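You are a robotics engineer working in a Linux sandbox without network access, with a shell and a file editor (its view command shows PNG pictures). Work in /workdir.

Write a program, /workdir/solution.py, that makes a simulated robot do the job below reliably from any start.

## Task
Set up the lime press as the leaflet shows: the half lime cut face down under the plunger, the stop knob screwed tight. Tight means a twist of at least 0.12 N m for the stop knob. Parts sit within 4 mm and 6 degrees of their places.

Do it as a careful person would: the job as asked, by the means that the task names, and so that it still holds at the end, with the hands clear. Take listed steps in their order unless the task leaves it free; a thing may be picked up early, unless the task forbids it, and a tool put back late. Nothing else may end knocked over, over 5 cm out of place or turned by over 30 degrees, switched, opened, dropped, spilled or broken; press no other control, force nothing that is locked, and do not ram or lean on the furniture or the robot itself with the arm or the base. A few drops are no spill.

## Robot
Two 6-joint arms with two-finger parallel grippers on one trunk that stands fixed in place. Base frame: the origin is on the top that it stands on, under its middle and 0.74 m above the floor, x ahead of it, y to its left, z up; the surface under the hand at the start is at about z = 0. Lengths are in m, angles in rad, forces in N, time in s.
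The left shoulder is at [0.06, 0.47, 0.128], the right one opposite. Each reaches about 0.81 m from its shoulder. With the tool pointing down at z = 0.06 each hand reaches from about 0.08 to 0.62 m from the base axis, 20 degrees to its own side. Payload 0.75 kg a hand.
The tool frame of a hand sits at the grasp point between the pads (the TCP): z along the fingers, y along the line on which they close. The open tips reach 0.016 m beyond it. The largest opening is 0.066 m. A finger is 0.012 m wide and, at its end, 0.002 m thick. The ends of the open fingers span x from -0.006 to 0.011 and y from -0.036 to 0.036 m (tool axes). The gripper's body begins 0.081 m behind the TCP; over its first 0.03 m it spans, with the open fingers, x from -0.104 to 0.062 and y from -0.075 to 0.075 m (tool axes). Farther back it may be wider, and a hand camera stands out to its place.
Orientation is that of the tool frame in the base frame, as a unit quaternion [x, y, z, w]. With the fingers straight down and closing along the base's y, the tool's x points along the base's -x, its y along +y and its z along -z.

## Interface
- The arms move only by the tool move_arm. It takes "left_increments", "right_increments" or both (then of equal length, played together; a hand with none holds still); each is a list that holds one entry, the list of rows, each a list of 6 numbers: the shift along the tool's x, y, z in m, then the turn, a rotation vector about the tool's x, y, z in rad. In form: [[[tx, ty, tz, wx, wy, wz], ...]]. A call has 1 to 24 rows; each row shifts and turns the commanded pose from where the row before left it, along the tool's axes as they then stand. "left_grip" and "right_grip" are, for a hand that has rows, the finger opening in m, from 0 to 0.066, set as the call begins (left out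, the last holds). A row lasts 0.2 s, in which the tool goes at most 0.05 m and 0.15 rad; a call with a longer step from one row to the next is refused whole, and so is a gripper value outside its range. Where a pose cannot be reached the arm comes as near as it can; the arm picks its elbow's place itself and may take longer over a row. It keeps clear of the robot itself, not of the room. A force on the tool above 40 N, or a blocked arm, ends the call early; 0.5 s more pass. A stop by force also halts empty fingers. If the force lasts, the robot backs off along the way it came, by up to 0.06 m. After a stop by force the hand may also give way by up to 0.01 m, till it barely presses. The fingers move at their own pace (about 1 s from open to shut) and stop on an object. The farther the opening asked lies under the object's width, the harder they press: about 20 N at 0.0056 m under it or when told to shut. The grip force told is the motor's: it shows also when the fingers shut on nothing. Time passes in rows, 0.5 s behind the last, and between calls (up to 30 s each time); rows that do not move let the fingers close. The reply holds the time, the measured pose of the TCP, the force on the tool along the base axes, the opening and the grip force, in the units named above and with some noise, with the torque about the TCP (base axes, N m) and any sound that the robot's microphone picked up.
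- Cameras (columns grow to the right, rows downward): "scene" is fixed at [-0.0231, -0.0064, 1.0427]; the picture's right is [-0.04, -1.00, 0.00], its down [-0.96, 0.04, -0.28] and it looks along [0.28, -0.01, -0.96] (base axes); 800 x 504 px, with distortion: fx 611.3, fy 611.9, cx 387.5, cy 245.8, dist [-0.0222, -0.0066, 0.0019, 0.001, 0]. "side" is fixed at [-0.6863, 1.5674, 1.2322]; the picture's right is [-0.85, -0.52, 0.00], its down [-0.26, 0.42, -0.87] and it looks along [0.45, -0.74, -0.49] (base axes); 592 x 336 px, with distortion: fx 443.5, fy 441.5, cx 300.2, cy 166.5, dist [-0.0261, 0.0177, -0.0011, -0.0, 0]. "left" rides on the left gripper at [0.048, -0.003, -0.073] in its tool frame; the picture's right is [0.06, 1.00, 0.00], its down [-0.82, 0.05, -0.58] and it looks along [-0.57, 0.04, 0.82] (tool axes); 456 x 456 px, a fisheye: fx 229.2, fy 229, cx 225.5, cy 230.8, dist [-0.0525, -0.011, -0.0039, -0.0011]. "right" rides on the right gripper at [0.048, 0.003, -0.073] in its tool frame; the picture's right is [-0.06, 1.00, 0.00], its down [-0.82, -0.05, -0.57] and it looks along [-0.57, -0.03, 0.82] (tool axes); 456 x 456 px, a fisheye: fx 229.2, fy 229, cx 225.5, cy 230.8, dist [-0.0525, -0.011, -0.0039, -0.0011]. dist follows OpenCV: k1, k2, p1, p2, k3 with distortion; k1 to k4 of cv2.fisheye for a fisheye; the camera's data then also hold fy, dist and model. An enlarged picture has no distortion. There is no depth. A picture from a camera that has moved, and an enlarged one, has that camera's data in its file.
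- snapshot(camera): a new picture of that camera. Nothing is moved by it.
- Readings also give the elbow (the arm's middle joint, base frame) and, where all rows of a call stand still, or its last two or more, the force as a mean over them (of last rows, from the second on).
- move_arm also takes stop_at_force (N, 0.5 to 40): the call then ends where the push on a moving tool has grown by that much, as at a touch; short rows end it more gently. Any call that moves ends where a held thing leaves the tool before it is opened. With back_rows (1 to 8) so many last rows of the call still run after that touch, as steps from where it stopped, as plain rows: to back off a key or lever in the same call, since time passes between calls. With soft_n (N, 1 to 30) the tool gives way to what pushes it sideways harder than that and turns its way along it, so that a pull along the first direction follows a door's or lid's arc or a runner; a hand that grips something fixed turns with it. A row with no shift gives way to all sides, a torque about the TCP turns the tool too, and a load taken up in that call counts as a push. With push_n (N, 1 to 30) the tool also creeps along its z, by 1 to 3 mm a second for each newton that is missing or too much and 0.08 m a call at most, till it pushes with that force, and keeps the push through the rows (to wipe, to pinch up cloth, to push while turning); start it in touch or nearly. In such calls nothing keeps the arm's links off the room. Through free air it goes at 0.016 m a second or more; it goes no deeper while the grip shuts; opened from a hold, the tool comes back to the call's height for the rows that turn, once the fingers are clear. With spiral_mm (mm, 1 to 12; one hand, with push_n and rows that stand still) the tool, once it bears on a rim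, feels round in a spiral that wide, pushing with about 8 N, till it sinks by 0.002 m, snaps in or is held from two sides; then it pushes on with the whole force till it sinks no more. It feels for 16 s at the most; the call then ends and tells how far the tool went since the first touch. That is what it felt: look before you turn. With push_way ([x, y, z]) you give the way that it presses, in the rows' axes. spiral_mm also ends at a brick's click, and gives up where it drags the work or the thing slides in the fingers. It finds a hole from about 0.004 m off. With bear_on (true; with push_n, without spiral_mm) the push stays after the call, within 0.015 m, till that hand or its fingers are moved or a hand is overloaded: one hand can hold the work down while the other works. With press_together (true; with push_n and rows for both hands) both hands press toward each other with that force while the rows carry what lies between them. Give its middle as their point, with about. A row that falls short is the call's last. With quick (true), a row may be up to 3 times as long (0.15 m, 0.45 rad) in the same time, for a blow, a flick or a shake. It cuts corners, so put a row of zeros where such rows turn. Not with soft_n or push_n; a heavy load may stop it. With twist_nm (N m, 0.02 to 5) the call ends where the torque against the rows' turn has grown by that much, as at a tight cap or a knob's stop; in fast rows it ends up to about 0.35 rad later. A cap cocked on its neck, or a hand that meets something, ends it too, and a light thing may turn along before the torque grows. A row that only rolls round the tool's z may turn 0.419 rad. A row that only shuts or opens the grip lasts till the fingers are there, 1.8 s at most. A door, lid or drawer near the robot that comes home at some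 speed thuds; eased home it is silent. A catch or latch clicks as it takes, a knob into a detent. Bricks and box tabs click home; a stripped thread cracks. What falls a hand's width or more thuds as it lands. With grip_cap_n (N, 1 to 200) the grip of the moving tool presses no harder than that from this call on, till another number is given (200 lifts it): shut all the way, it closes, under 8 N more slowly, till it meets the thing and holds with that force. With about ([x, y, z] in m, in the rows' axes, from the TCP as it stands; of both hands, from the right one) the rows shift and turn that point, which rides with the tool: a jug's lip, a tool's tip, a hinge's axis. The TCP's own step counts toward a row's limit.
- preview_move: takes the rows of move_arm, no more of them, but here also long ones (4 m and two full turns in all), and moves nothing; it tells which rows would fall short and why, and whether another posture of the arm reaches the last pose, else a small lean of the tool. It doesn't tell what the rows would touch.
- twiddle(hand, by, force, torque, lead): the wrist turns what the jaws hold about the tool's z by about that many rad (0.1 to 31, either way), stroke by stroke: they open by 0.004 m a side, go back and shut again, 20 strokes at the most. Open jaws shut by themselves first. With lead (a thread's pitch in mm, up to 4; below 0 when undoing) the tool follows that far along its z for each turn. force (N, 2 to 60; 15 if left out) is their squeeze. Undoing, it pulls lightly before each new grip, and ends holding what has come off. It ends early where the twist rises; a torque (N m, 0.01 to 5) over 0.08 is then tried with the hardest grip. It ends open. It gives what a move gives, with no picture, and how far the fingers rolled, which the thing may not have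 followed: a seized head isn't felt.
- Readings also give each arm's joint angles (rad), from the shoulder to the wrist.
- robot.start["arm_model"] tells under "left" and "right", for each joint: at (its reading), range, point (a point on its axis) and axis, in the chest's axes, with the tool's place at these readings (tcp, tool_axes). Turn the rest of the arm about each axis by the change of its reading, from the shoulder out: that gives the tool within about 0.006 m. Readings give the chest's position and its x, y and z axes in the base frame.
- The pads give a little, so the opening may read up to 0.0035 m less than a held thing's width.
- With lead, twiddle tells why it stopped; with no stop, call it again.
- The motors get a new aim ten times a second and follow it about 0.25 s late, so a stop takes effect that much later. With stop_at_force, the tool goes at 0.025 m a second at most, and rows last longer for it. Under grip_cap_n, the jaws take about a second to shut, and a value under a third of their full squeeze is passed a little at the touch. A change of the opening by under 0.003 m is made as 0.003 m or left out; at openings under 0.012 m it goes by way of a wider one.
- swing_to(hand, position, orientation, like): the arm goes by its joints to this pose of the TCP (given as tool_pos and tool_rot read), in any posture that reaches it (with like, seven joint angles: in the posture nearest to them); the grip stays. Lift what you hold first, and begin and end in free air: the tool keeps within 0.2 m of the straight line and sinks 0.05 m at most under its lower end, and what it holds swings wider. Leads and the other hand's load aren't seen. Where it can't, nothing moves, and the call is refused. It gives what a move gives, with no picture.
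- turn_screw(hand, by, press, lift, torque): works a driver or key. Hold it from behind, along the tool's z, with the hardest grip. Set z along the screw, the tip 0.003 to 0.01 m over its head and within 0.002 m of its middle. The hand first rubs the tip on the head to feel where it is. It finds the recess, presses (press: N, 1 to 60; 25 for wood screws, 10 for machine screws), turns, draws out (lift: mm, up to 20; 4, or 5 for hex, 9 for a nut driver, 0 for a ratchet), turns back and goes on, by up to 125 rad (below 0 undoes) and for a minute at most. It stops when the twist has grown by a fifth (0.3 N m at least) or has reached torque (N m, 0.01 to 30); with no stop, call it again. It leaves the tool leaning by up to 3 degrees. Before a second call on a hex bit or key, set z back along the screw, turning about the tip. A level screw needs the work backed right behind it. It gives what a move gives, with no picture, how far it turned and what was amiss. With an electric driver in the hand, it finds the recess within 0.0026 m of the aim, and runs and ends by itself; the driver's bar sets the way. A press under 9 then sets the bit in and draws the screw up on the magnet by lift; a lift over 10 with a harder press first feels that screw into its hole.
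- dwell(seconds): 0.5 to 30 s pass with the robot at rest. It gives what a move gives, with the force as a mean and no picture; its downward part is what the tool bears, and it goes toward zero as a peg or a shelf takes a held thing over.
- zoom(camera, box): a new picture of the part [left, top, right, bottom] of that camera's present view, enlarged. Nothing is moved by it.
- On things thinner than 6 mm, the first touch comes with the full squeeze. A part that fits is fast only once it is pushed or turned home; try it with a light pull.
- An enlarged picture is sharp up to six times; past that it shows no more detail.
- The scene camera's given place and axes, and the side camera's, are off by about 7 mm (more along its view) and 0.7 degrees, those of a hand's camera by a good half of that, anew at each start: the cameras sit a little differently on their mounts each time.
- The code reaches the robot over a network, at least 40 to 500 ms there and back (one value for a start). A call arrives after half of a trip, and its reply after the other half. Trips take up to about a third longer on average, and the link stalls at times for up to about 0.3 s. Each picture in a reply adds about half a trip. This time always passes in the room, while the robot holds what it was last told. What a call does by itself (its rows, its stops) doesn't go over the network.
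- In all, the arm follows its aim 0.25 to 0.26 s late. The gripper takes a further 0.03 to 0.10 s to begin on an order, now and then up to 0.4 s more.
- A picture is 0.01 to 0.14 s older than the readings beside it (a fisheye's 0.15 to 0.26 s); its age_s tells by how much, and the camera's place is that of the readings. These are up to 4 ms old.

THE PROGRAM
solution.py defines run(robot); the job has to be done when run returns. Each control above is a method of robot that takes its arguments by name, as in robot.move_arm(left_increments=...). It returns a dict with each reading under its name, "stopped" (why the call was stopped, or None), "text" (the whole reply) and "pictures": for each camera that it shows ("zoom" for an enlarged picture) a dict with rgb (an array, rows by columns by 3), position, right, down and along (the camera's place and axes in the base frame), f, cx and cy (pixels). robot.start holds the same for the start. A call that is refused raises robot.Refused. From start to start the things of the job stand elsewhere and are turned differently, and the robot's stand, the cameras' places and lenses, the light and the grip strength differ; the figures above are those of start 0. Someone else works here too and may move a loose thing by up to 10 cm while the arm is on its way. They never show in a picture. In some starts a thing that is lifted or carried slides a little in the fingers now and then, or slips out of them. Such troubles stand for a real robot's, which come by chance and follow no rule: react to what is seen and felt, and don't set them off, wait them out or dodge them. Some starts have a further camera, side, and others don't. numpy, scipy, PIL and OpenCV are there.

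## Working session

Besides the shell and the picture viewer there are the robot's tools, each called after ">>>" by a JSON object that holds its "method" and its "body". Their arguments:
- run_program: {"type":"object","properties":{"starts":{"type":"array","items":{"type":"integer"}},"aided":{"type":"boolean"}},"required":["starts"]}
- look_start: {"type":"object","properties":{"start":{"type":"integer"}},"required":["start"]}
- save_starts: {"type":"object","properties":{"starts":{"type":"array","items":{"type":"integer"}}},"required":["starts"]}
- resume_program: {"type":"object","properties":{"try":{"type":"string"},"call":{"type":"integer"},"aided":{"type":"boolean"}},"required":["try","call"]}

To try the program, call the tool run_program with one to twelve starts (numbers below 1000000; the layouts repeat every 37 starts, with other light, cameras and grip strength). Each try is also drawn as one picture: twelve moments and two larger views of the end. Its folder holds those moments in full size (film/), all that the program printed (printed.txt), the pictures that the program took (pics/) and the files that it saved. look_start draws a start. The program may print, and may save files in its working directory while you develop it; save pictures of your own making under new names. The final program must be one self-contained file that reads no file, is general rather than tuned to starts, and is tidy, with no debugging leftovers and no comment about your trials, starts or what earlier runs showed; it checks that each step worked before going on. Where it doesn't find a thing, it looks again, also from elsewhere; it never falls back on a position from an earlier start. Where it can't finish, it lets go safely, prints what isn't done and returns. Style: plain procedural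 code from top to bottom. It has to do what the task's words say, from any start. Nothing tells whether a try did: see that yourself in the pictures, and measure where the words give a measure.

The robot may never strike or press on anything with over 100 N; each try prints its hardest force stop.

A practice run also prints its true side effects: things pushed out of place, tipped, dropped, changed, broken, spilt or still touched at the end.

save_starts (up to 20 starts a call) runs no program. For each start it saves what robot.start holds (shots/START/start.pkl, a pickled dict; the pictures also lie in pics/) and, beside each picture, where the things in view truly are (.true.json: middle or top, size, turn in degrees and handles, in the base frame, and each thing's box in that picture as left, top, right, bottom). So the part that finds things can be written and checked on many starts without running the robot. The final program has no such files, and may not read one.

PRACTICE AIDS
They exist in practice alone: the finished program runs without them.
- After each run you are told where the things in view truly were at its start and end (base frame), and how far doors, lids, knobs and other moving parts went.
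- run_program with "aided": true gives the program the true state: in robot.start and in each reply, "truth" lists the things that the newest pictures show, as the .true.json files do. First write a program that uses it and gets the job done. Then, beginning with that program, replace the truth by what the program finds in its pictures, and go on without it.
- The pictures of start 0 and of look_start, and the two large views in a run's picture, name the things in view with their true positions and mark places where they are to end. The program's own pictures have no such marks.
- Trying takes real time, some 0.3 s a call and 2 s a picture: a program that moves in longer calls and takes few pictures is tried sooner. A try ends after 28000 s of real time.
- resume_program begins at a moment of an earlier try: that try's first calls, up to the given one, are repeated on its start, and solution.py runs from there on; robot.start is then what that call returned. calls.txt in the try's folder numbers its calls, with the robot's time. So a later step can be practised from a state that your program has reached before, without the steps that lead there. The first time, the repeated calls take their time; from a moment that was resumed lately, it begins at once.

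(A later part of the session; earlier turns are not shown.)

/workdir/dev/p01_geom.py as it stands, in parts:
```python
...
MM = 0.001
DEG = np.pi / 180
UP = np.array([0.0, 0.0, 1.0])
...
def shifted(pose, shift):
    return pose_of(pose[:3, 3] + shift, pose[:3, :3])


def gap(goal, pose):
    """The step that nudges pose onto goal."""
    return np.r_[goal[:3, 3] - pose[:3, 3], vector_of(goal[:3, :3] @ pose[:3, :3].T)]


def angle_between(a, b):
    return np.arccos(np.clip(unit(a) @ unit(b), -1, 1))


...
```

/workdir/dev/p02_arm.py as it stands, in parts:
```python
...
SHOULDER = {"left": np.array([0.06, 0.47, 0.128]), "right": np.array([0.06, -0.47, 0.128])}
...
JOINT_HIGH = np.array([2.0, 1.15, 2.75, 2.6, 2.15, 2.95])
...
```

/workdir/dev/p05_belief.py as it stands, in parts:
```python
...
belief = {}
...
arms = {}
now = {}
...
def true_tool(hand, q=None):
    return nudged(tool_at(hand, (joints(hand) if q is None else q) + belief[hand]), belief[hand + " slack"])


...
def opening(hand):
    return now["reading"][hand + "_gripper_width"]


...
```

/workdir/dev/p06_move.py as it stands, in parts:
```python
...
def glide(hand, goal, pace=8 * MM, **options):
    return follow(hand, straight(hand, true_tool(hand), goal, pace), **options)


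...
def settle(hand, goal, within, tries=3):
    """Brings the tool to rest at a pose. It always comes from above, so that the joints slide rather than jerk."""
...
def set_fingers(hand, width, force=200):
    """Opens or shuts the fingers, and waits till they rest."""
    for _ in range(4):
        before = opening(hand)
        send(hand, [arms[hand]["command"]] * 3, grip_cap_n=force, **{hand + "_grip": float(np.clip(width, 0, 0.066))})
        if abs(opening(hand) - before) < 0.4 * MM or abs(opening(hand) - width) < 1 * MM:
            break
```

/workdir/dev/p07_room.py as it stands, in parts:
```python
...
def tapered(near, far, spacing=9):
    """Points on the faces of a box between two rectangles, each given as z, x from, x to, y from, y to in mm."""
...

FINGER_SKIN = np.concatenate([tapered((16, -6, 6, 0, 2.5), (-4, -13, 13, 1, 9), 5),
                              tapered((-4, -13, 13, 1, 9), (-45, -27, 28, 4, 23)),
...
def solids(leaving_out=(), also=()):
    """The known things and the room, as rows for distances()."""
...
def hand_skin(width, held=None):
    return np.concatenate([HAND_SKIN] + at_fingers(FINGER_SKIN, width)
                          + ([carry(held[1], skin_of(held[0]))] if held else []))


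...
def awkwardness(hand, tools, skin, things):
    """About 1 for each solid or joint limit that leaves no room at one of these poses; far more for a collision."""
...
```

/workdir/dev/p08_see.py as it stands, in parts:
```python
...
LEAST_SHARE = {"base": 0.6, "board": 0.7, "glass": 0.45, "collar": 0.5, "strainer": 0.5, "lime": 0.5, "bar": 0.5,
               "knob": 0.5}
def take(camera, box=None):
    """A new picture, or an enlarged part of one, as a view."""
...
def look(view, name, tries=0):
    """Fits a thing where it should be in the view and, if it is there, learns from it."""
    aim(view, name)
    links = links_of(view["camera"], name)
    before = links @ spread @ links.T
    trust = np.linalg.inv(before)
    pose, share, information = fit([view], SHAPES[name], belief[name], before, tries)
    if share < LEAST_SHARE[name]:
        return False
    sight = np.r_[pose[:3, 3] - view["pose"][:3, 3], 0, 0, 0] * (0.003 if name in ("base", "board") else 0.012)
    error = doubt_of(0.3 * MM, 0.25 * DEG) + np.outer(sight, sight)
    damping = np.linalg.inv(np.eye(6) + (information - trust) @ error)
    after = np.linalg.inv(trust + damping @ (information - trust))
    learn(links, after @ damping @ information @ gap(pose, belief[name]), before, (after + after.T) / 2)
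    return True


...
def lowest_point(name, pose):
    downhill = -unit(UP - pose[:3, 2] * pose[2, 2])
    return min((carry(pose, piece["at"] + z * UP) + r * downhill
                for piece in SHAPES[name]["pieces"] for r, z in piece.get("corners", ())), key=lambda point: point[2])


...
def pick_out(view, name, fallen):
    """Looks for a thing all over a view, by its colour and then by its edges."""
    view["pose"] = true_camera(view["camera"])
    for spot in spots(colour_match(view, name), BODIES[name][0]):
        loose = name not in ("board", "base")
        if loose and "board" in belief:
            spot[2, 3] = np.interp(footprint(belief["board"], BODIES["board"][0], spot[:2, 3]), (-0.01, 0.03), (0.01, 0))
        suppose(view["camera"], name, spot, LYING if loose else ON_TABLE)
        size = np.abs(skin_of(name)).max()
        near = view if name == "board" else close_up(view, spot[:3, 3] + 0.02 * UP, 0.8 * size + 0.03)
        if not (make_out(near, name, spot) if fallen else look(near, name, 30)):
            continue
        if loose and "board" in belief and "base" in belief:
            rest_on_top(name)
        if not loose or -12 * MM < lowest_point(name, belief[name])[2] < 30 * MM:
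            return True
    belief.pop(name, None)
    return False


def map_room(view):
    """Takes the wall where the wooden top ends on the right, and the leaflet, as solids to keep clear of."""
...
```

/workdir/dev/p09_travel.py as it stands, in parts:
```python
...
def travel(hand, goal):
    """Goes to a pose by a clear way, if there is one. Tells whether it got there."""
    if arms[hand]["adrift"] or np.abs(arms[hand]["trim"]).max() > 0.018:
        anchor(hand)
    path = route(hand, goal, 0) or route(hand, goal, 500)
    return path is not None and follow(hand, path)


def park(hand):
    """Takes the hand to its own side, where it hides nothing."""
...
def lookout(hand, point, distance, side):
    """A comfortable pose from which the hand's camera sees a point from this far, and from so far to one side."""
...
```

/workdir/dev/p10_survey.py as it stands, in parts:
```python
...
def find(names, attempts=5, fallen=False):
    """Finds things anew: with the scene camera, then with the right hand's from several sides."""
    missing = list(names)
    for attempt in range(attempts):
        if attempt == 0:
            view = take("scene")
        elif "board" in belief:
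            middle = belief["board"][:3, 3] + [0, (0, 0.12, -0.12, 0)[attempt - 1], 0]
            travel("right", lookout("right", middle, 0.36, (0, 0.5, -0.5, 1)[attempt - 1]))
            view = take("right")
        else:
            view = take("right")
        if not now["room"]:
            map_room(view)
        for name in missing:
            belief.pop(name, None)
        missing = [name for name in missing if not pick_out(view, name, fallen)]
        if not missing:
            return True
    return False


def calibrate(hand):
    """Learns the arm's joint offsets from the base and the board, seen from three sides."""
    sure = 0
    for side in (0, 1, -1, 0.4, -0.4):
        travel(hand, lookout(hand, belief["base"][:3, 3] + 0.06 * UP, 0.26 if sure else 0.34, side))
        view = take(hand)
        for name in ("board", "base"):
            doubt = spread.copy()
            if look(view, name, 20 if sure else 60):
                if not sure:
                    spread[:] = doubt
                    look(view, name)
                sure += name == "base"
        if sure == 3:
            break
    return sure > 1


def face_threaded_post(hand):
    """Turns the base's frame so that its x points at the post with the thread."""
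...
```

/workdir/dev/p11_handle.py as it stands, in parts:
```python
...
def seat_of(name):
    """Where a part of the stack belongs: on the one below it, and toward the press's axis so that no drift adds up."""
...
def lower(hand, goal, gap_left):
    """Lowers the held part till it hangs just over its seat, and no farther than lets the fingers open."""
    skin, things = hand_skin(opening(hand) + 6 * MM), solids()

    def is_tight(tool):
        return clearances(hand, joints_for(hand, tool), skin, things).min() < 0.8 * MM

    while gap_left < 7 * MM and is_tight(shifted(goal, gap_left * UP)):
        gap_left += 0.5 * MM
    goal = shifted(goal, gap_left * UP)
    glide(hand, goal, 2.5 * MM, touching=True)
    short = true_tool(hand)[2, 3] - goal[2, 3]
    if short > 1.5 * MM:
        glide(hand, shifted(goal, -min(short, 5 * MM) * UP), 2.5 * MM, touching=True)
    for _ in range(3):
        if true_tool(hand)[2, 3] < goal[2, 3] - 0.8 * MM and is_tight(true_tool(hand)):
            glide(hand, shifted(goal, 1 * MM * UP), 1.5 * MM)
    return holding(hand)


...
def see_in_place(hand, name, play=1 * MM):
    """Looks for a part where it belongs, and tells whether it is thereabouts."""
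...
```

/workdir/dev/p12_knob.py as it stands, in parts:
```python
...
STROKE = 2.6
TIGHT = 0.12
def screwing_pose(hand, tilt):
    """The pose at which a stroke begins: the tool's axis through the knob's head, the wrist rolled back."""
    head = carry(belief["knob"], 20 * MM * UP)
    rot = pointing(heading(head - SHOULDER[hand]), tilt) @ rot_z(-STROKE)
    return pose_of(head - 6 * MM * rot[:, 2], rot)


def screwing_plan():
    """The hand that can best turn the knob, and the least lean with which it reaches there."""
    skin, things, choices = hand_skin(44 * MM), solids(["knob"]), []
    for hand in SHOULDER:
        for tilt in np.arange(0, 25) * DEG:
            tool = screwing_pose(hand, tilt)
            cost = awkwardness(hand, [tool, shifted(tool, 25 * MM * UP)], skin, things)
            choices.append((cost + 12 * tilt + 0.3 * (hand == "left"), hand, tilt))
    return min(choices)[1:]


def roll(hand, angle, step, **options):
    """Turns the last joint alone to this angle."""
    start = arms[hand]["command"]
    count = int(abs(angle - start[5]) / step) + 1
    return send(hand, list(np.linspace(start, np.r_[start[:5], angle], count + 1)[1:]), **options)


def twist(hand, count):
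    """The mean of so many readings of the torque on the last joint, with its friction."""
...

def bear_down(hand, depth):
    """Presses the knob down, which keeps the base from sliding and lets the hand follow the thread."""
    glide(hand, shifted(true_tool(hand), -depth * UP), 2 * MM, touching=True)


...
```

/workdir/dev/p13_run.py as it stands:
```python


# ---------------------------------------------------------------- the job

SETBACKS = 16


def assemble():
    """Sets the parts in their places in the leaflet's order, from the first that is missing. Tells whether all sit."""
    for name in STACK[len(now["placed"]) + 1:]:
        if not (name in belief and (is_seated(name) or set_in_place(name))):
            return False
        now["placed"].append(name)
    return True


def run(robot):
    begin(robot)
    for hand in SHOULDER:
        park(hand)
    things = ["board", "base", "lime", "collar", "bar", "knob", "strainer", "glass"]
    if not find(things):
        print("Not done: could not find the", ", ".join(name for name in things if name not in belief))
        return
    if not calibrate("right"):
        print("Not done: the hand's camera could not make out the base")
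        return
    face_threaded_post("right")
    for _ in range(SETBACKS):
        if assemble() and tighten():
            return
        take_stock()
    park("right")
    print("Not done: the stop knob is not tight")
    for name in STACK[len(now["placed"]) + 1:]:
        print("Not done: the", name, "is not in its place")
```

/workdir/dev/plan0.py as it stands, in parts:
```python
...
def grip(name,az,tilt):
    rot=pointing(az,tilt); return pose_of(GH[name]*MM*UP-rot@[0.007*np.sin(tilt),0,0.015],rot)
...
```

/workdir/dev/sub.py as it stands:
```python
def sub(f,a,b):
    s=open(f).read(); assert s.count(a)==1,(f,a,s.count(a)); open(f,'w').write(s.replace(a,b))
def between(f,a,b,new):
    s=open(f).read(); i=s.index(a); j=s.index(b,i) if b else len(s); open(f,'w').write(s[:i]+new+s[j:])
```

```bash
cd /workdir/dev && cp p*.py old/ && python3 - <<'E'
from sub import *
sub('p08_see.py','''    if share < LEAST_SHARE[name]:
        return False
    sight''','''    step = gap(pose, belief[name])
    if share < LEAST_SHARE[name] or step @ trust @ step > 60:
        return False
    sight''')
sub('p08_see.py','after @ damping @ information @ gap(pose, belief[name]), before','after @ damping @ information @ step, before')
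sub('p08_see.py','''        if not loose or -12 * MM < lowest_point(name, belief[name])[2] < 30 * MM:''','''        if not loose or -12 * MM < lowest_point(name, belief[name])[2] < (30 if fallen else 22) * MM:''')
sub('p07_room.py','tapered((16, -6, 6, 0, 2.5), (-4, -13, 13, 1, 9), 5)','tapered((16, -6, 9, 0, 2.5), (-4, -13, 14, 1, 9), 5)')
sub('p11_handle.py','skin, things).min() < 0.8 * MM','skin, things).min() < 2 * MM')
sub('p11_handle.py','while gap_left < 7 * MM and','while gap_left < 8 * MM and')
between('p10_survey.py','    missing = list(names)','def calibrate','''    missing = list(names)
    for attempt in range(attempts):
        if not missing:
            break
        if attempt and "board" in belief:
            middle = belief["board"][:3, 3] + [0, (0, 0.12, -0.12, 0)[attempt - 1], 0]
            travel("right", lookout("right", middle, 0.36, (0, 0.5, -0.5, 1)[attempt - 1]))
        view = take("right" if attempt else "scene")
        if not now["room"]:
            map_room(view)
        for name in missing:
            belief.pop(name, None)
        missing = [name for name in missing if not pick_out(view, name, fallen)]
    return not missing


''')
between('p12_knob.py','def screwing_plan','def roll','''def screwing_plan(hands):
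    """The one of these hands that can best turn the knob, and the least lean with which it reaches there."""
    skin, things, choices = hand_skin(44 * MM), solids(["knob"]), []
    for hand in hands:
        for tilt in np.arange(0, 25) * DEG:
            tool = screwing_pose(hand, tilt)
            cost = awkwardness(hand, [tool, shifted(tool, 25 * MM * UP)], skin, things)
            choices.append((cost + 12 * tilt + 0.3 * (hand == "left"), hand, tilt))
    return min(choices)[1:]


''')
between('p12_knob.py','def bear_down',None,'''def false_twist(hand):
    """How much of the torque may come from the pads' rocking on the knob, when the hand leans."""
    return 0.25 * angle_between(true_tool(hand)[:3, 2], -UP)


def bear_down(hand, depth):
    """Presses the knob down, which keeps the base from sliding and lets the hand follow the thread."""
    glide(hand, shifted(true_tool(hand), -depth * UP), 2 * MM, touching=True)


def grip_knob(hand):
    """Centres the open fingers on the knob and shuts them lightly."""
    for _ in range(4):
        if not see_in_place(hand, "knob", 2 * MM):
            return False
        goal = screwing_pose(*screwing_plan([hand]))
        far = np.linalg.norm(gap(goal, true_tool(hand))[:3]) > 12 * MM
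        settle(hand, goal, 0.9 * MM)
        if not far:
            break
    set_fingers(hand, 0, 12)
    return abs(opening(hand) - 27 * MM) < 4 * MM


def runs_freely(hand, idle):
    """Turns the knob through one stroke, or till it resists. Adds the twists felt on the way to the idle ones."""
    bear_down(hand, 8 * MM)
    while arms[hand]["command"][5] < STROKE - 0.1:
        through = roll(hand, min(arms[hand]["command"][5] + 1.3, STROKE), 0.06, twist_nm=0.06 + false_twist(hand))
        felt = twist(hand, 3)
        if not through or felt > 0.1 + false_twist(hand):
            return False
        idle.append(felt)
    return True


def wring(hand, idle):
    """Turns on a little with the hardest grip. Gives the twist that this took, beyond the idle one."""
    set_fingers(hand, 0)
    bear_down(hand, 14 * MM)
    idle += false_twist(hand)
    for _ in range(11):
        roll(hand, min(arms[hand]["command"][5] + 0.04, JOINT_HIGH[5]), 0.02)
        felt = twist(hand, 5) - idle
        if felt > 1.7 * TIGHT:
            break
    return (felt + twist(hand, 5) - idle) / 2


def screw_down(hand):
    """Turns the knob stroke by stroke, till it is at the foot of the thread and tight in two grips running."""
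    idle, firm = [0.04], 0
    for _ in range(16):
        if not grip_knob(hand):
            return False
        resists = firm or not runs_freely(hand, idle)
        firm = firm + 1 if resists and wring(hand, np.mean(idle)) > 1.15 * TIGHT else 0
        if firm > 1 and belief["knob"][2, 3] < seat_of("knob")[2, 3] - 4.5 * MM:
            return True
        set_fingers(hand, 42 * MM)
        roll(hand, -STROKE, 0.13)
    return False


def tighten():
    """Screws the knob tight with the hand that suits, and takes that hand away."""
    hand, tight = screwing_plan(SHOULDER)[0], False
    if hand == "left":
        park("right")
    if hand == "right" or calibrate(hand):
        set_fingers(hand, 42 * MM)
        tight = travel(hand, shifted(screwing_pose(*screwing_plan([hand])), 25 * MM * UP)) and screw_down(hand)
        set_fingers(hand, 42 * MM)
        glide(hand, shifted(true_tool(hand), 25 * MM * UP), 5 * MM)
    park(hand)
    return tight
''')
between('p13_run.py','    things = [','    for _ in range(SETBACKS)','''    if not find(["board", "base"]):
        print("Not done: could not find the press and its board; nothing was moved")
        return
    find(PARTS, 1)
    if not calibrate("right"):
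        print("Not done: the hand's camera could not make out the press; nothing was moved")
        return
    face_threaded_post("right")
    find(name for name in PARTS if name not in belief)
''')
sub('p13_run.py','SETBACKS = 16\n','PARTS = ["lime", "collar", "bar", "knob", "strainer", "glass"]\nSETBACKS = 16\n')
E
python3 build.py x_debug.py; python3 - <<'E'
import re,glob
# how the base's heading was decided
for d in sorted(glob.glob('/workdir/runs/03[56]*')):
    L=open(d+'/debug.txt').read().split('face_threaded_post')[0]
    s=[float(x) for x in re.findall(r'fit right other share (\S+)',L)]
    print(d[-2:],' '.join('%+.2f'%((s[i]-s[i+1])*(min(s[i:i+2])>0)*(1 if i%4==0 else -1)) for i in range(0,len(s),2)),end=' | ')
E
```

```text
1830 lines
50 -0.14 +0.06 -0.18 -0.23 | 51 -0.26 -0.16 | 52 -0.26 -0.10 | 54 -0.09 +0.03 -0.06 -0.12 -0.11 -0.04 | 55 -0.25 -0.08 -0.22 +0.03 | 56 +0.25 +0.34 | 57 -0.33 -0.18 | 58 +0.07 +0.36 | 59 -0.31 -0.09 | 60 -0.45 -0.17 | 61 +0.18 +0.37 | 62 -0.07 -0.08 -0.39 -0.23 | 63 -0.35 -0.16 | 64 -0.17 -0.23 | 65 +0.04 +0.35 | 66 +0.19 +0.26 | 68  | 69 +0.03 +0.20 +0.21 +0.43 | 70 -0.26 -0.03 -0.30 -0.14 | 71 -0.11 -0.24 | 72 -0.00 +0.01 -0.19 +0.06 +0.00 -0.05 -0.14 +0.10 | 73 +0.03 +0.31 +0.15 +0.43 | 74 -0.39 +0.02 | 77 -0.15 -0.04 -0.31 -0.26 | 
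```

```bash
cd /workdir/dev && ls && wc -l p*.py && cat p01*.py p02*.py p03*.py
```

```text
D
D.pkl
L
ba.py
build.py
col.py
col2.py
exphead.py
fing.pkl
fing.py
fing2.py
h1.py
h2.py
h3.py
herr.pkl
herr.py
herr2.py
k1.py
kin.py
lag.py
lag2.py
lag3.py
lib.py
m1.py
m2.py
m3.py
m4.py
md.py
off.py
offs.py
offs2.py
offs3.py
old
p01_geom.py
p02_arm.py
p03_fit.py
p04_shapes.py
p05_belief.py
p06_move.py
p07_room.py
p08_see.py
p09_travel.py
p10_survey.py
p11_handle.py
p12_knob.py
p13_run.py
plan0.py
plan1.py
resume.py
s1.py
s2.py
s3.py
s4.py
s5.py
scale.py
selfcol.pkl
shapes0.py
show.py
sub.py
t1.py
t2.py
t3.py
t4.py
tl.py
ut.py
vt.py
wr.py
x_data.py
x_debug.py
x_run.py
y.py
y1.py
y_drop.py
yk.py
   81 p01_geom.py
   56 p02_arm.py
  300 p03_fit.py
   46 p04_shapes.py
  111 p05_belief.py
   98 p06_move.py
   88 p07_room.py
  277 p08_see.py
  107 p09_travel.py
   57 p10_survey.py
  334 p11_handle.py
  118 p12_knob.py
   38 p13_run.py
   31 plan0.py
   51 plan1.py
 1793 total
import numpy as np
import cv2
from scipy.spatial.transform import Rotation

MM = 0.001
DEG = np.pi / 180
UP = np.array([0.0, 0.0, 1.0])


# ---------------------------------------------------------------- poses

def unit(v):
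    return v / np.maximum(np.linalg.norm(v, axis=-1, keepdims=True), 1e-12)


def rot_x(a):
    return np.array([[1, 0, 0], [0, np.cos(a), -np.sin(a)], [0, np.sin(a), np.cos(a)]])


def rot_y(a):
    return np.array([[np.cos(a), 0, np.sin(a)], [0, 1, 0], [-np.sin(a), 0, np.cos(a)]])


def rot_z(a):
    return np.array([[np.cos(a), -np.sin(a), 0], [np.sin(a), np.cos(a), 0], [0, 0, 1]])


def rot_of(vector):
    return cv2.Rodrigues(np.array(vector, float))[0]


def vector_of(rot):
    return Rotation.from_matrix(rot).as_rotvec()


def pose_of(point=(0, 0, 0), rot=np.eye(3)):
    pose = np.eye(4)
    pose[:3, :3] = rot
    pose[:3, 3] = point
    return pose


def inverse(pose):
    return pose_of(-pose[:3, :3].T @ pose[:3, 3], pose[:3, :3].T)


def carry(pose, points):
    return np.asarray(points, float) @ pose[:3, :3].T + pose[:3, 3]


def nudged(pose, step):
    """The pose shifted by step[:3] and turned about its own origin by step[3:], in the outer axes."""
    return pose_of(pose[:3, 3] + step[:3], rot_of(step[3:]) @ pose[:3, :3])


def shifted(pose, shift):
    return pose_of(pose[:3, 3] + shift, pose[:3, :3])


def gap(goal, pose):
    """The step that nudges pose onto goal."""
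    return np.r_[goal[:3, 3] - pose[:3, 3], vector_of(goal[:3, :3] @ pose[:3, :3].T)]


def angle_between(a, b):
    return np.arccos(np.clip(unit(a) @ unit(b), -1, 1))


def turn_onto(a, b):
    """The least rotation that takes direction a to direction b."""
    return rot_of(unit(np.cross(a, b)) * angle_between(a, b))


def heading(v):
    return np.arctan2(v[1], v[0])


def wrapped(a):
    return (a + np.pi) % (2 * np.pi) - np.pi




# ---------------------------------------------------------------- the arms' geometry

SHOULDER = {"left": np.array([0.06, 0.47, 0.128]), "right": np.array([0.06, -0.47, 0.128])}
READ_SIGNS = {"left": np.array([-1, 1, 1, -1, 1, -1]), "right": np.ones(6)}
UPPER_ARM = np.array([0.0595, 0, 0.3])
FOREARM = 0.3
HAND_LENGTH = 0.1998
STRETCH = 0.6005
JOINT_LOW = np.array([-2.0, -1.6, 0.55, -2.6, 0.3, -2.95])
JOINT_HIGH = np.array([2.0, 1.15, 2.75, 2.6, 2.15, 2.95])


def links_at(hand, q):
    """The elbow, the wrist, the six joint axes and the tool's pose."""
    upper = rot_z(q[0]) @ rot_y(q[1])
    fore = upper @ rot_y(q[2])
    rolled = fore @ rot_z(q[3])
    rot = rolled @ rot_y(q[4]) @ rot_z(q[5])
    elbow = SHOULDER[hand] + upper @ UPPER_ARM
    wrist = elbow + FOREARM * fore[:, 2]
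    axes = np.array([UP, upper[:, 1], upper[:, 1], fore[:, 2], rolled[:, 1], rot[:, 2]])
    return elbow, wrist, axes, pose_of(wrist + HAND_LENGTH * rot[:, 2], rot)


def tool_at(hand, q):
    return links_at(hand, q)[3]


def jacobian(hand, q):
    elbow, wrist, axes, tool = links_at(hand, q)
    pivots = np.array([SHOULDER[hand], SHOULDER[hand], elbow, wrist, wrist, wrist])
    return np.c_[np.cross(axes, tool[:3, 3] - pivots), axes].T


def joints_at(hand, tool):
    """The joint angles for a tool pose, elbow up; out of reach, those of the nearly stretched arm."""
    span = tool[:3, 3] - HAND_LENGTH * tool[:3, 2] - SHOULDER[hand]
    upper, bend = np.linalg.norm(UPPER_ARM), np.arctan2(UPPER_ARM[0], UPPER_ARM[2])
    far = min(np.linalg.norm(span), STRETCH)
    at_shoulder = np.arccos(np.clip((upper**2 + far**2 - FOREARM**2) / (2 * upper * far), -1, 1))
    at_elbow = np.arccos(np.clip((upper**2 + FOREARM**2 - far**2) / (2 * upper * FOREARM), -1, 1))
    swing, lean, fold = heading(span), angle_between(span, UP) - at_shoulder - bend, np.pi - at_elbow + bend
    rest = (rot_z(swing) @ rot_y(lean + fold)).T @ tool[:3, :3]
    return np.array([swing, lean, fold, heading(rest[:, 2]), np.arccos(np.clip(rest[2, 2], -1, 1)),
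                     np.arctan2(rest[2, 1], -rest[2, 0])])


def joint_room(q):
    return np.minimum(q - JOINT_LOW, JOINT_HIGH - q)


def pointing(azimuth, tilt):
    """The tool's axes with the fingers leaning from straight down toward the azimuth, the camera under them."""
    return rot_z(azimuth) @ rot_y(np.pi - tilt)
# ---------------------------------------------------------------- outlines

def turned(profile, soft=(), x=0.0):
    """A solid of revolution. The profile (radius, height in mm) runs up the outside; soft corners show no crease."""
    corners = np.array(profile, float) * MM
    raster = np.zeros((800, 160), np.uint8)
    cv2.fillPoly(raster, [np.round(corners / (0.25 * MM) * 16 + [0, 64]).astype(np.int32)], 1, shift=4)
    raster = cv2.erode(raster, np.ones((3, 3), np.uint8), borderType=cv2.BORDER_REPLICATE)
    sharp = np.array([i not in soft for i in range(len(corners))])
    low, high = corners[:, 1].min(), corners[:, 1].max()
    return {"corners": corners, "sharp": sharp, "at": np.array([x * MM, 0, 0]), "raster": raster > 0,
            "middle": np.array([x * MM, 0, (low + high) / 2]), "size": np.hypot(corners[:, 0].max(), (high - low) / 2)}


def slab(half_x, half_y, bottom, top, rounding):
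    """A box with rounded edges, in mm."""
    middle, half = np.array([0, 0, (bottom + top) / 2]) * MM, np.array([half_x, half_y, (top - bottom) / 2]) * MM
    return {"at": middle, "rounding": rounding * MM, "half": half - rounding * MM,
            "middle": middle, "size": np.linalg.norm(half)}


def inside(piece, points):
    p = points - piece["at"]
    if "half" in piece:
        return np.linalg.norm(np.maximum(np.abs(p) - piece["half"], 0), axis=-1) < piece["rounding"] - 0.25 * MM
    col = np.clip(np.hypot(p[..., 0], p[..., 1]) / (0.25 * MM) + 0.5, 0, 159).astype(int)
    row = np.clip(p[..., 2] / (0.25 * MM) + 4.5, 0, 799).astype(int)
    return piece["raster"][row, col]


def along_line(a, b, spacing):
    count = max(1, int(np.linalg.norm(b - a) / spacing))
    share = (np.arange(count)[:, None] + 0.5) / count
    return a + share * (b - a), np.tile(unit(b - a), (count, 1))


def turned_outline(piece, eye, spacing):
    corners, found = piece["corners"], []
    sides = np.diff(corners, axis=0)
    normals = unit(np.c_[sides[:, 1], -sides[:, 0]])
    reach, bearing = np.hypot(eye[0], eye[1]), heading(eye)
    for i, (radius, height) in enumerate(corners):
        if radius == 0:
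            continue
        count = max(12, int(2 * np.pi * radius / spacing))
        turn = bearing + (np.arange(count) + 0.5) * 2 * np.pi / count
        toward = np.c_[reach * np.cos(turn - bearing) - radius, np.full(count, eye[2] - height)]
        before, after = toward @ normals[i - 1] > 0, toward @ normals[i % len(normals)] > 0
        turn = turn[(before | after) if piece["sharp"][i] else (before != after)]
        found.append((np.c_[radius * np.cos(turn), radius * np.sin(turn), np.full(len(turn), height)],
                      np.c_[-np.sin(turn), np.cos(turn), np.zeros(len(turn))]))
    for (r0, z0), (r1, z1), (out, up) in zip(corners, corners[1:], normals):
        cosine = (out * r0 - up * (eye[2] - z0)) / (out * reach) if out > 0.05 else 2
        for turn in (bearing + np.arccos(cosine) * np.array([-1, 1]) if abs(cosine) < 1 else ()):
            way = np.array([np.cos(turn), np.sin(turn), 0])
            found.append(along_line(r0 * way + z0 * UP, r1 * way + z1 * UP, spacing))
    return found


def slab_outline(piece, eye, spacing):
    found = []
    for axis in range(3):
        way = np.eye(3)[axis]
        for signs in ((1, 1), (1, -1), (-1, 1), (-1, -1)):
            middle = np.insert(np.array(signs, float), axis, 0) * piece["half"]
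            for normal in (unit(np.cross(way, eye - middle)) * s for s in (1, -1)):
                if np.all(normal * middle >= 0):
                    centre, half = middle + normal * piece["rounding"], way * piece["half"]
                    found.append(along_line(centre - half, centre + half, spacing))
    return found


def outline(shape, eye, spacing):
    """Points and tangents of the edges of a shape that face the eye (all in the shape's frame)."""
    found = [(np.zeros((0, 3)),) * 2] + shape.get("marks", [])
    for piece in shape.get("pieces", ()):
        edges = (slab_outline if "half" in piece else turned_outline)(piece, eye - piece["at"], spacing)
        found += [(points + piece["at"], tangents) for points, tangents in edges]
    return [np.concatenate(column) for column in zip(*found)]


def hidden(points, eye, blockers):
    """Which points lie behind one of the blockers, each a shape with its pose."""
    steps = np.r_[0.7, 1.2, 2, 3, np.arange(4.5, 60, 2), np.arange(60, 220, 4)] * MM
    behind = np.zeros(len(points), bool)
    for shape, pose in blockers:
        local = carry(inverse(pose), points)
        ways = unit(carry(inverse(pose), eye) - local)
        for piece in () if shape.get("clear") else shape.get("pieces", ()):
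            along = np.sum((piece["middle"] - local) * ways, axis=1, keepdims=True)
            near = ~behind & (np.linalg.norm(local + along * ways - piece["middle"], axis=1) < piece["size"])
            lengths = np.maximum(along[near] - piece["size"], 0) + steps[steps < 2 * piece["size"]]
            behind[near] = inside(piece, local[near, None] + ways[near, None] * lengths[..., None]).any(axis=1)
    return behind


# ---------------------------------------------------------------- pictures

def camera_pose(picture):
    axes = np.column_stack([picture["right"], picture["down"], picture["along"]])
    return pose_of(picture["position"], Rotation.from_matrix(axes).as_matrix())


def view_of(picture, pose):
    """A picture with the pose of its camera, and its brightness and two colour contrasts."""
    view = dict(picture, pose=pose, blockers=[])
    red, green, blue = cv2.GaussianBlur(picture["rgb"].astype(np.float32), (0, 0), 0.9).transpose(2, 0, 1)
    view["tones"] = np.dstack([(red + green + blue) / 3 + 25, 2.0 * (green - red), 1.0 * (green - blue)])
    view["open"] = np.ones(red.shape, np.uint8)
    if picture.get("model") == "fisheye":
        rows, cols = np.indices(red.shape)
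        view["open"][np.hypot(cols - picture["cx"], rows - picture["cy"]) > 0.47 * red.shape[1]] = 0
    return view


def project(view, points):
    p = carry(inverse(view["pose"]), points)
    x, y, z = p[..., 0], p[..., 1], p[..., 2]
    k = view.get("dist")
    if view.get("model") == "fisheye":
        radius = np.maximum(np.hypot(x, y), 1e-9)
        a = np.arctan2(radius, z)
        scale = a * (1 + k[0] * a**2 + k[1] * a**4 + k[2] * a**6 + k[3] * a**8) / radius
        x, y = x * scale, y * scale
    else:
        x, y = x / np.maximum(z, 1e-4), y / np.maximum(z, 1e-4)
        if k is not None:
            rr = np.minimum(x * x + y * y, 2.0)
            scale = 1 + k[0] * rr + k[1] * rr**2 + k[4] * rr**3
            x, y = (x * scale + 2 * k[2] * x * y + k[3] * (rr + 2 * x * x),
                    y * scale + 2 * k[3] * x * y + k[2] * (rr + 2 * y * y))
    return np.stack([view["cx"] + view["f"] * x, view["cy"] + view.get("fy", view["f"]) * y], axis=-1)


def sampled(image, pixels):
    pixels = pixels.astype(np.float32)
    return cv2.remap(image, pixels[..., 0], pixels[..., 1], cv2.INTER_LINEAR, borderMode=cv2.BORDER_REPLICATE)


def in_sight(view, pixels):
    rows, cols = view["open"].shape
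    col, row = np.moveaxis(np.round(np.clip(pixels, -1, 5000)).astype(int), -1, 0)
    within = (col >= 3) & (col < cols - 3) & (row >= 3) & (row < rows - 3)
    return within & (view["open"][np.clip(row, 0, rows - 1), np.clip(col, 0, cols - 1)] > 0)


def cover(view, points, margin=1.0 * MM):
    """Marks the part of a view behind the hull of these points as hidden."""
    local = carry(inverse(view["pose"]), points)
    points = points[local[:, 2] > 5 * MM]
    if len(points) > 2:
        hull = cv2.convexHull(np.clip(project(view, points), -20000, 20000).astype(np.int32))
        cv2.fillConvexPoly(view["open"], hull, 0)
        width = 2 * margin * view["f"] / np.linalg.norm(local, axis=1).mean()
        cv2.polylines(view["open"], [hull], True, 0, max(1, int(width)))


# ---------------------------------------------------------------- fitting a shape to edges

def trace(view, shape, pose):
    """The shape's edges in a view: pixels, normals, and how a nudge of the pose moves each along its normal."""
    eye = carry(inverse(pose), view["pose"][:3, 3])
    spacing = max(1.0 * MM, 4 * np.linalg.norm(eye) / view["f"])
    points, tangents = outline(shape, eye, spacing)
    points, tangents = carry(pose, points), tangents @ pose[:3, :3].T
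    shown = ~hidden(points, view["pose"][:3, 3], [(shape, pose)] + view["blockers"])
    points, tangents = points[shown], tangents[shown]
    pixels = project(view, points)
    slopes = np.stack([project(view, points + 1e-5 * way) - pixels for way in np.eye(3)], axis=-1) / 1e-5
    along = np.einsum("nij,nj->ni", slopes, tangents)
    keep = in_sight(view, pixels) & (np.linalg.norm(along, axis=1) > 0.25 * np.linalg.norm(slopes, axis=(1, 2)))
    normals = unit(along[keep])[:, ::-1] * [1, -1]
    shift = np.einsum("ni,nij->nj", normals, slopes[keep])
    return pixels[keep], normals, np.c_[shift, np.cross(points[keep] - pose[:3, 3], shift)]


def crossings(view, pixels, normals, reach, faint):
    """Offsets and strengths (0 to 1) of the picture's edges along each normal."""
    offsets = np.arange(-reach - 2, reach + 3)
    line = pixels[:, None] + offsets[:, None] * normals[:, None]
    side = normals[:, None, ::-1] * [1, -1]
    tones = sum(sampled(view["tones"], line + s * side) for s in (-2, -1, 0, 1, 2)) / 5
    slope = np.linalg.norm(tones[:, 2:] - tones[:, :-2], axis=2) / 2
    before, here, after = slope[:, :-2], slope[:, 1:-1], slope[:, 2:]
    peak = (here > before) & (here >= after)
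    places = offsets[2:-2] + np.where(peak, 0.5 * (after - before) / np.maximum(2 * here - before - after, 1e-9), 0)
    return places, peak * here**3 / (here**3 + (faint * tones[:, 2:-2, 0])**3)


def edge_maps(view, shrink, faint):
    """Edge strength for eight directions in a shrunk picture."""
    tones = cv2.resize(view["tones"], None, fx=1 / shrink, fy=1 / shrink, interpolation=cv2.INTER_AREA)
    tones = cv2.GaussianBlur(tones, (0, 0), 0.7)
    gx, gy = cv2.Sobel(tones, -1, 1, 0, scale=1 / 8), cv2.Sobel(tones, -1, 0, 1, scale=1 / 8)
    whole = np.sum(gx * gx + gy * gy, axis=2) + 1e-9
    maps = []
    for a in np.arange(8) * np.pi / 8:
        part = np.sum((gx * np.cos(a) + gy * np.sin(a))**2, axis=2)
        strength = ((part / whole)**3 * part / (part + (faint * tones[..., 0])**2)).astype(np.float32)
        maps.append(cv2.GaussianBlur(strength, (0, 0), 0.8) - 0.7 * cv2.GaussianBlur(strength, (0, 0), 4))
    return np.array(maps)


def first_guesses(view, shape, expected, doubt, tries):
    """Poses drawn from the doubt, each shifted across the line of sight to where its outline best covers edges."""
    pixels = trace(view, shape, expected)[0]
    if len(pixels) < 12:
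        return []
    across = view["pose"][:3, :2]
    slopes = (project(view, expected[:3, 3] + 1e-4 * across.T) - project(view, expected[:3, 3])).T / 1e-4
    shrink = max(1.0, np.ptp(pixels, axis=0).max() / 70)
    spread = np.sqrt(np.linalg.eigvalsh(slopes @ across.T @ doubt[:3, :3] @ across @ slopes.T)[-1])
    steps = int(min(2.5 * spread / shrink + 2, 45))
    maps = np.pad(edge_maps(view, shrink, 2 * shape.get("faint", 0.015)), [(0, 0)] + [(steps + 2, steps + 2)] * 2)
    draws = np.random.default_rng(0).multivariate_normal(np.zeros(6), doubt, tries)
    draws[0] = 0
    draws[:, :3] -= 0.6 * draws[:, :3] @ across @ across.T
    found = []
    for seed in (nudged(expected, draw) for draw in draws):
        spots, normals, _ = trace(view, shape, seed)
        ways = np.round(np.arctan2(normals[:, 1], normals[:, 0]) / (np.pi / 8)).astype(int) % 8
        score = np.zeros((2 * steps + 1, 2 * steps + 1), np.float32)
        for way, (col, row) in zip(ways, np.round((spots + 0.5) / shrink + 1.5).astype(int)):
            score += maps[way, row:row + 2 * steps + 1, col:col + 2 * steps + 1]
        peaks = np.argwhere(score == cv2.dilate(score, np.ones((5, 5))))
        for row, col in peaks[np.argsort(-score[tuple(peaks.T)])[:2]]:
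            shift = across @ np.linalg.solve(slopes, np.array([col - steps, row - steps]) * shrink)
            found.append((score[row, col] / max(len(spots), len(pixels)), shifted(seed, shift)))
    return [pose for _, pose in sorted(found, key=lambda pair: -pair[0])[:2 + tries // 6]]


def match_holes(view, holes, expected):
    """Finds a flat pattern of holes, which begins with the middle one and the six round it, among the dark spots
    near its expected place. Gives the poses that could look like this."""
    plane = np.dstack([*np.mgrid[-150:150, -150:150] * 0.3 * MM, np.full((300, 300), holes[0, 2])])
    light = np.log(sampled(view["tones"], project(view, carry(expected, plane)))[..., 0])
    dark = cv2.GaussianBlur(light, (0, 0), 8) - cv2.GaussianBlur(light, (0, 0), 3)
    dots, best = plane[(dark == cv2.dilate(dark, np.ones((13, 13)))) & (dark > 0.02)], (0.55 * len(holes),)
    for middle in dots if len(dots) > 20 else ():
        six = dots[np.argsort(np.linalg.norm(dots - middle, axis=1))[1:7]]
        hits, found = np.arange(7), np.array([middle] + sorted(six, key=lambda dot: heading(dot - middle)))
        for _ in range(3):
            apart = np.linalg.norm((holes @ np.linalg.lstsq(holes[hits], found, rcond=None)[0])[:, None] - dots, axis=2)
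            hits = np.flatnonzero(apart.min(axis=1) < 2 * MM)
            found = dots[apart[hits].argmin(axis=1)]
        score = np.exp(-(apart.min(axis=1) / (1.5 * MM))**2).sum() - len(hits) + len(np.unique(found, axis=0))
        if score > best[0]:
            best = score, hits, carry(inverse(view["pose"]) @ expected, found)
    if len(best) == 1:
        return []
    _, turns, shifts, _ = cv2.solvePnPGeneric(holes[best[1]] - holes[0], best[2][:, :2] / best[2][:, 2:], np.eye(3), None,
                                              flags=cv2.SOLVEPNP_IPPE)
    return [view["pose"] @ pose_of(shift.ravel(), rot_of(turn)) @ pose_of(-holes[0]) for turn, shift in zip(turns, shifts)]


def refine(views, shape, pose, expected, trust, widths):
    """Pulls the outline onto the edges, narrowing the band it looks in. Gives the pose, the share of the
    outline that lies on edges and the information matrix of the pose."""
    share, information = 0.0, trust
    for width in widths:
        bands = []
        for view in views:
            pixels, normals, slopes = trace(view, shape, pose)
            if len(pixels):
                bands.append((slopes, *crossings(view, pixels, normals, int(3 * width + 2), shape.get("faint", 0.015))))
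        if sum(len(band[0]) for band in bands) < 12:
            return pose, 0.0, trust
        slopes, places, strengths = (np.concatenate(column) for column in zip(*bands))
        step, pull = np.zeros(6), gap(expected, pose)
        for _ in range(6):
            weights = strengths * np.exp(-0.5 * ((places - (slopes @ step)[:, None]) / width)**2)
            total = weights.sum(axis=1)
            aims = (weights * places).sum(axis=1) / (total + 1e-9)
            belief = total / (total + 0.15) / (10 * width**2)
            information = trust + slopes.T @ (slopes * belief[:, None])
            step = np.linalg.solve(information, slopes.T @ (belief * aims) + trust @ pull)
        pose, share = nudged(pose, step), weights.max(axis=1).mean()
    return pose, share, information


def doubt_of(shift, turn):
    """The covariance of a pose from the spreads (one number or three each) of its place and its turn."""
    return np.diag(np.r_[np.broadcast_to(shift, 3), np.broadcast_to(turn, 3)]**2)


def fit(views, shape, expected, doubt, tries=0):
    """The best fit of a shape near the expected pose, searched for from so many seeds in the first view."""
    trust, rough = np.linalg.inv(doubt), []
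    for pose in match_holes(views[0], shape["holes"], expected) if "holes" in shape else ():
        spin = pose_of(rot=rot_z(heading(turn_onto(pose[:3, 2], expected[:3, 2]) @ pose[:3, 0] @ expected[:3, :3])))
        edges = [(hole + 1.55 * MM * way, np.cross(UP, way)) for hole in carry(spin, shape["holes"])
                 for way in (rot_z(a * np.pi / 2)[:, 0] for a in range(4))]
        pierced = dict(shape, marks=[np.array(edges).transpose(1, 0, 2)])
        rough.append((*refine(views, pierced, pose @ inverse(spin), expected, trust, (1.2, 1.2))[:2], pierced))
    if not any(share > 0.7 for _, share, _ in rough):
        for pose in [expected] + (first_guesses(views[0], shape, expected, doubt, tries) if tries else []):
            rough.append((*refine(views, shape, pose, expected, trust, (5, 3, 2, 1.4))[:2], shape))
    marks = [share - 0.002 * gap(expected, pose) @ trust @ gap(expected, pose) for pose, share, _ in rough]
    pose, _, shape = rough[np.argmax(marks)]
    return refine(views, shape, pose, expected, trust, (1.2, 1.0))
```

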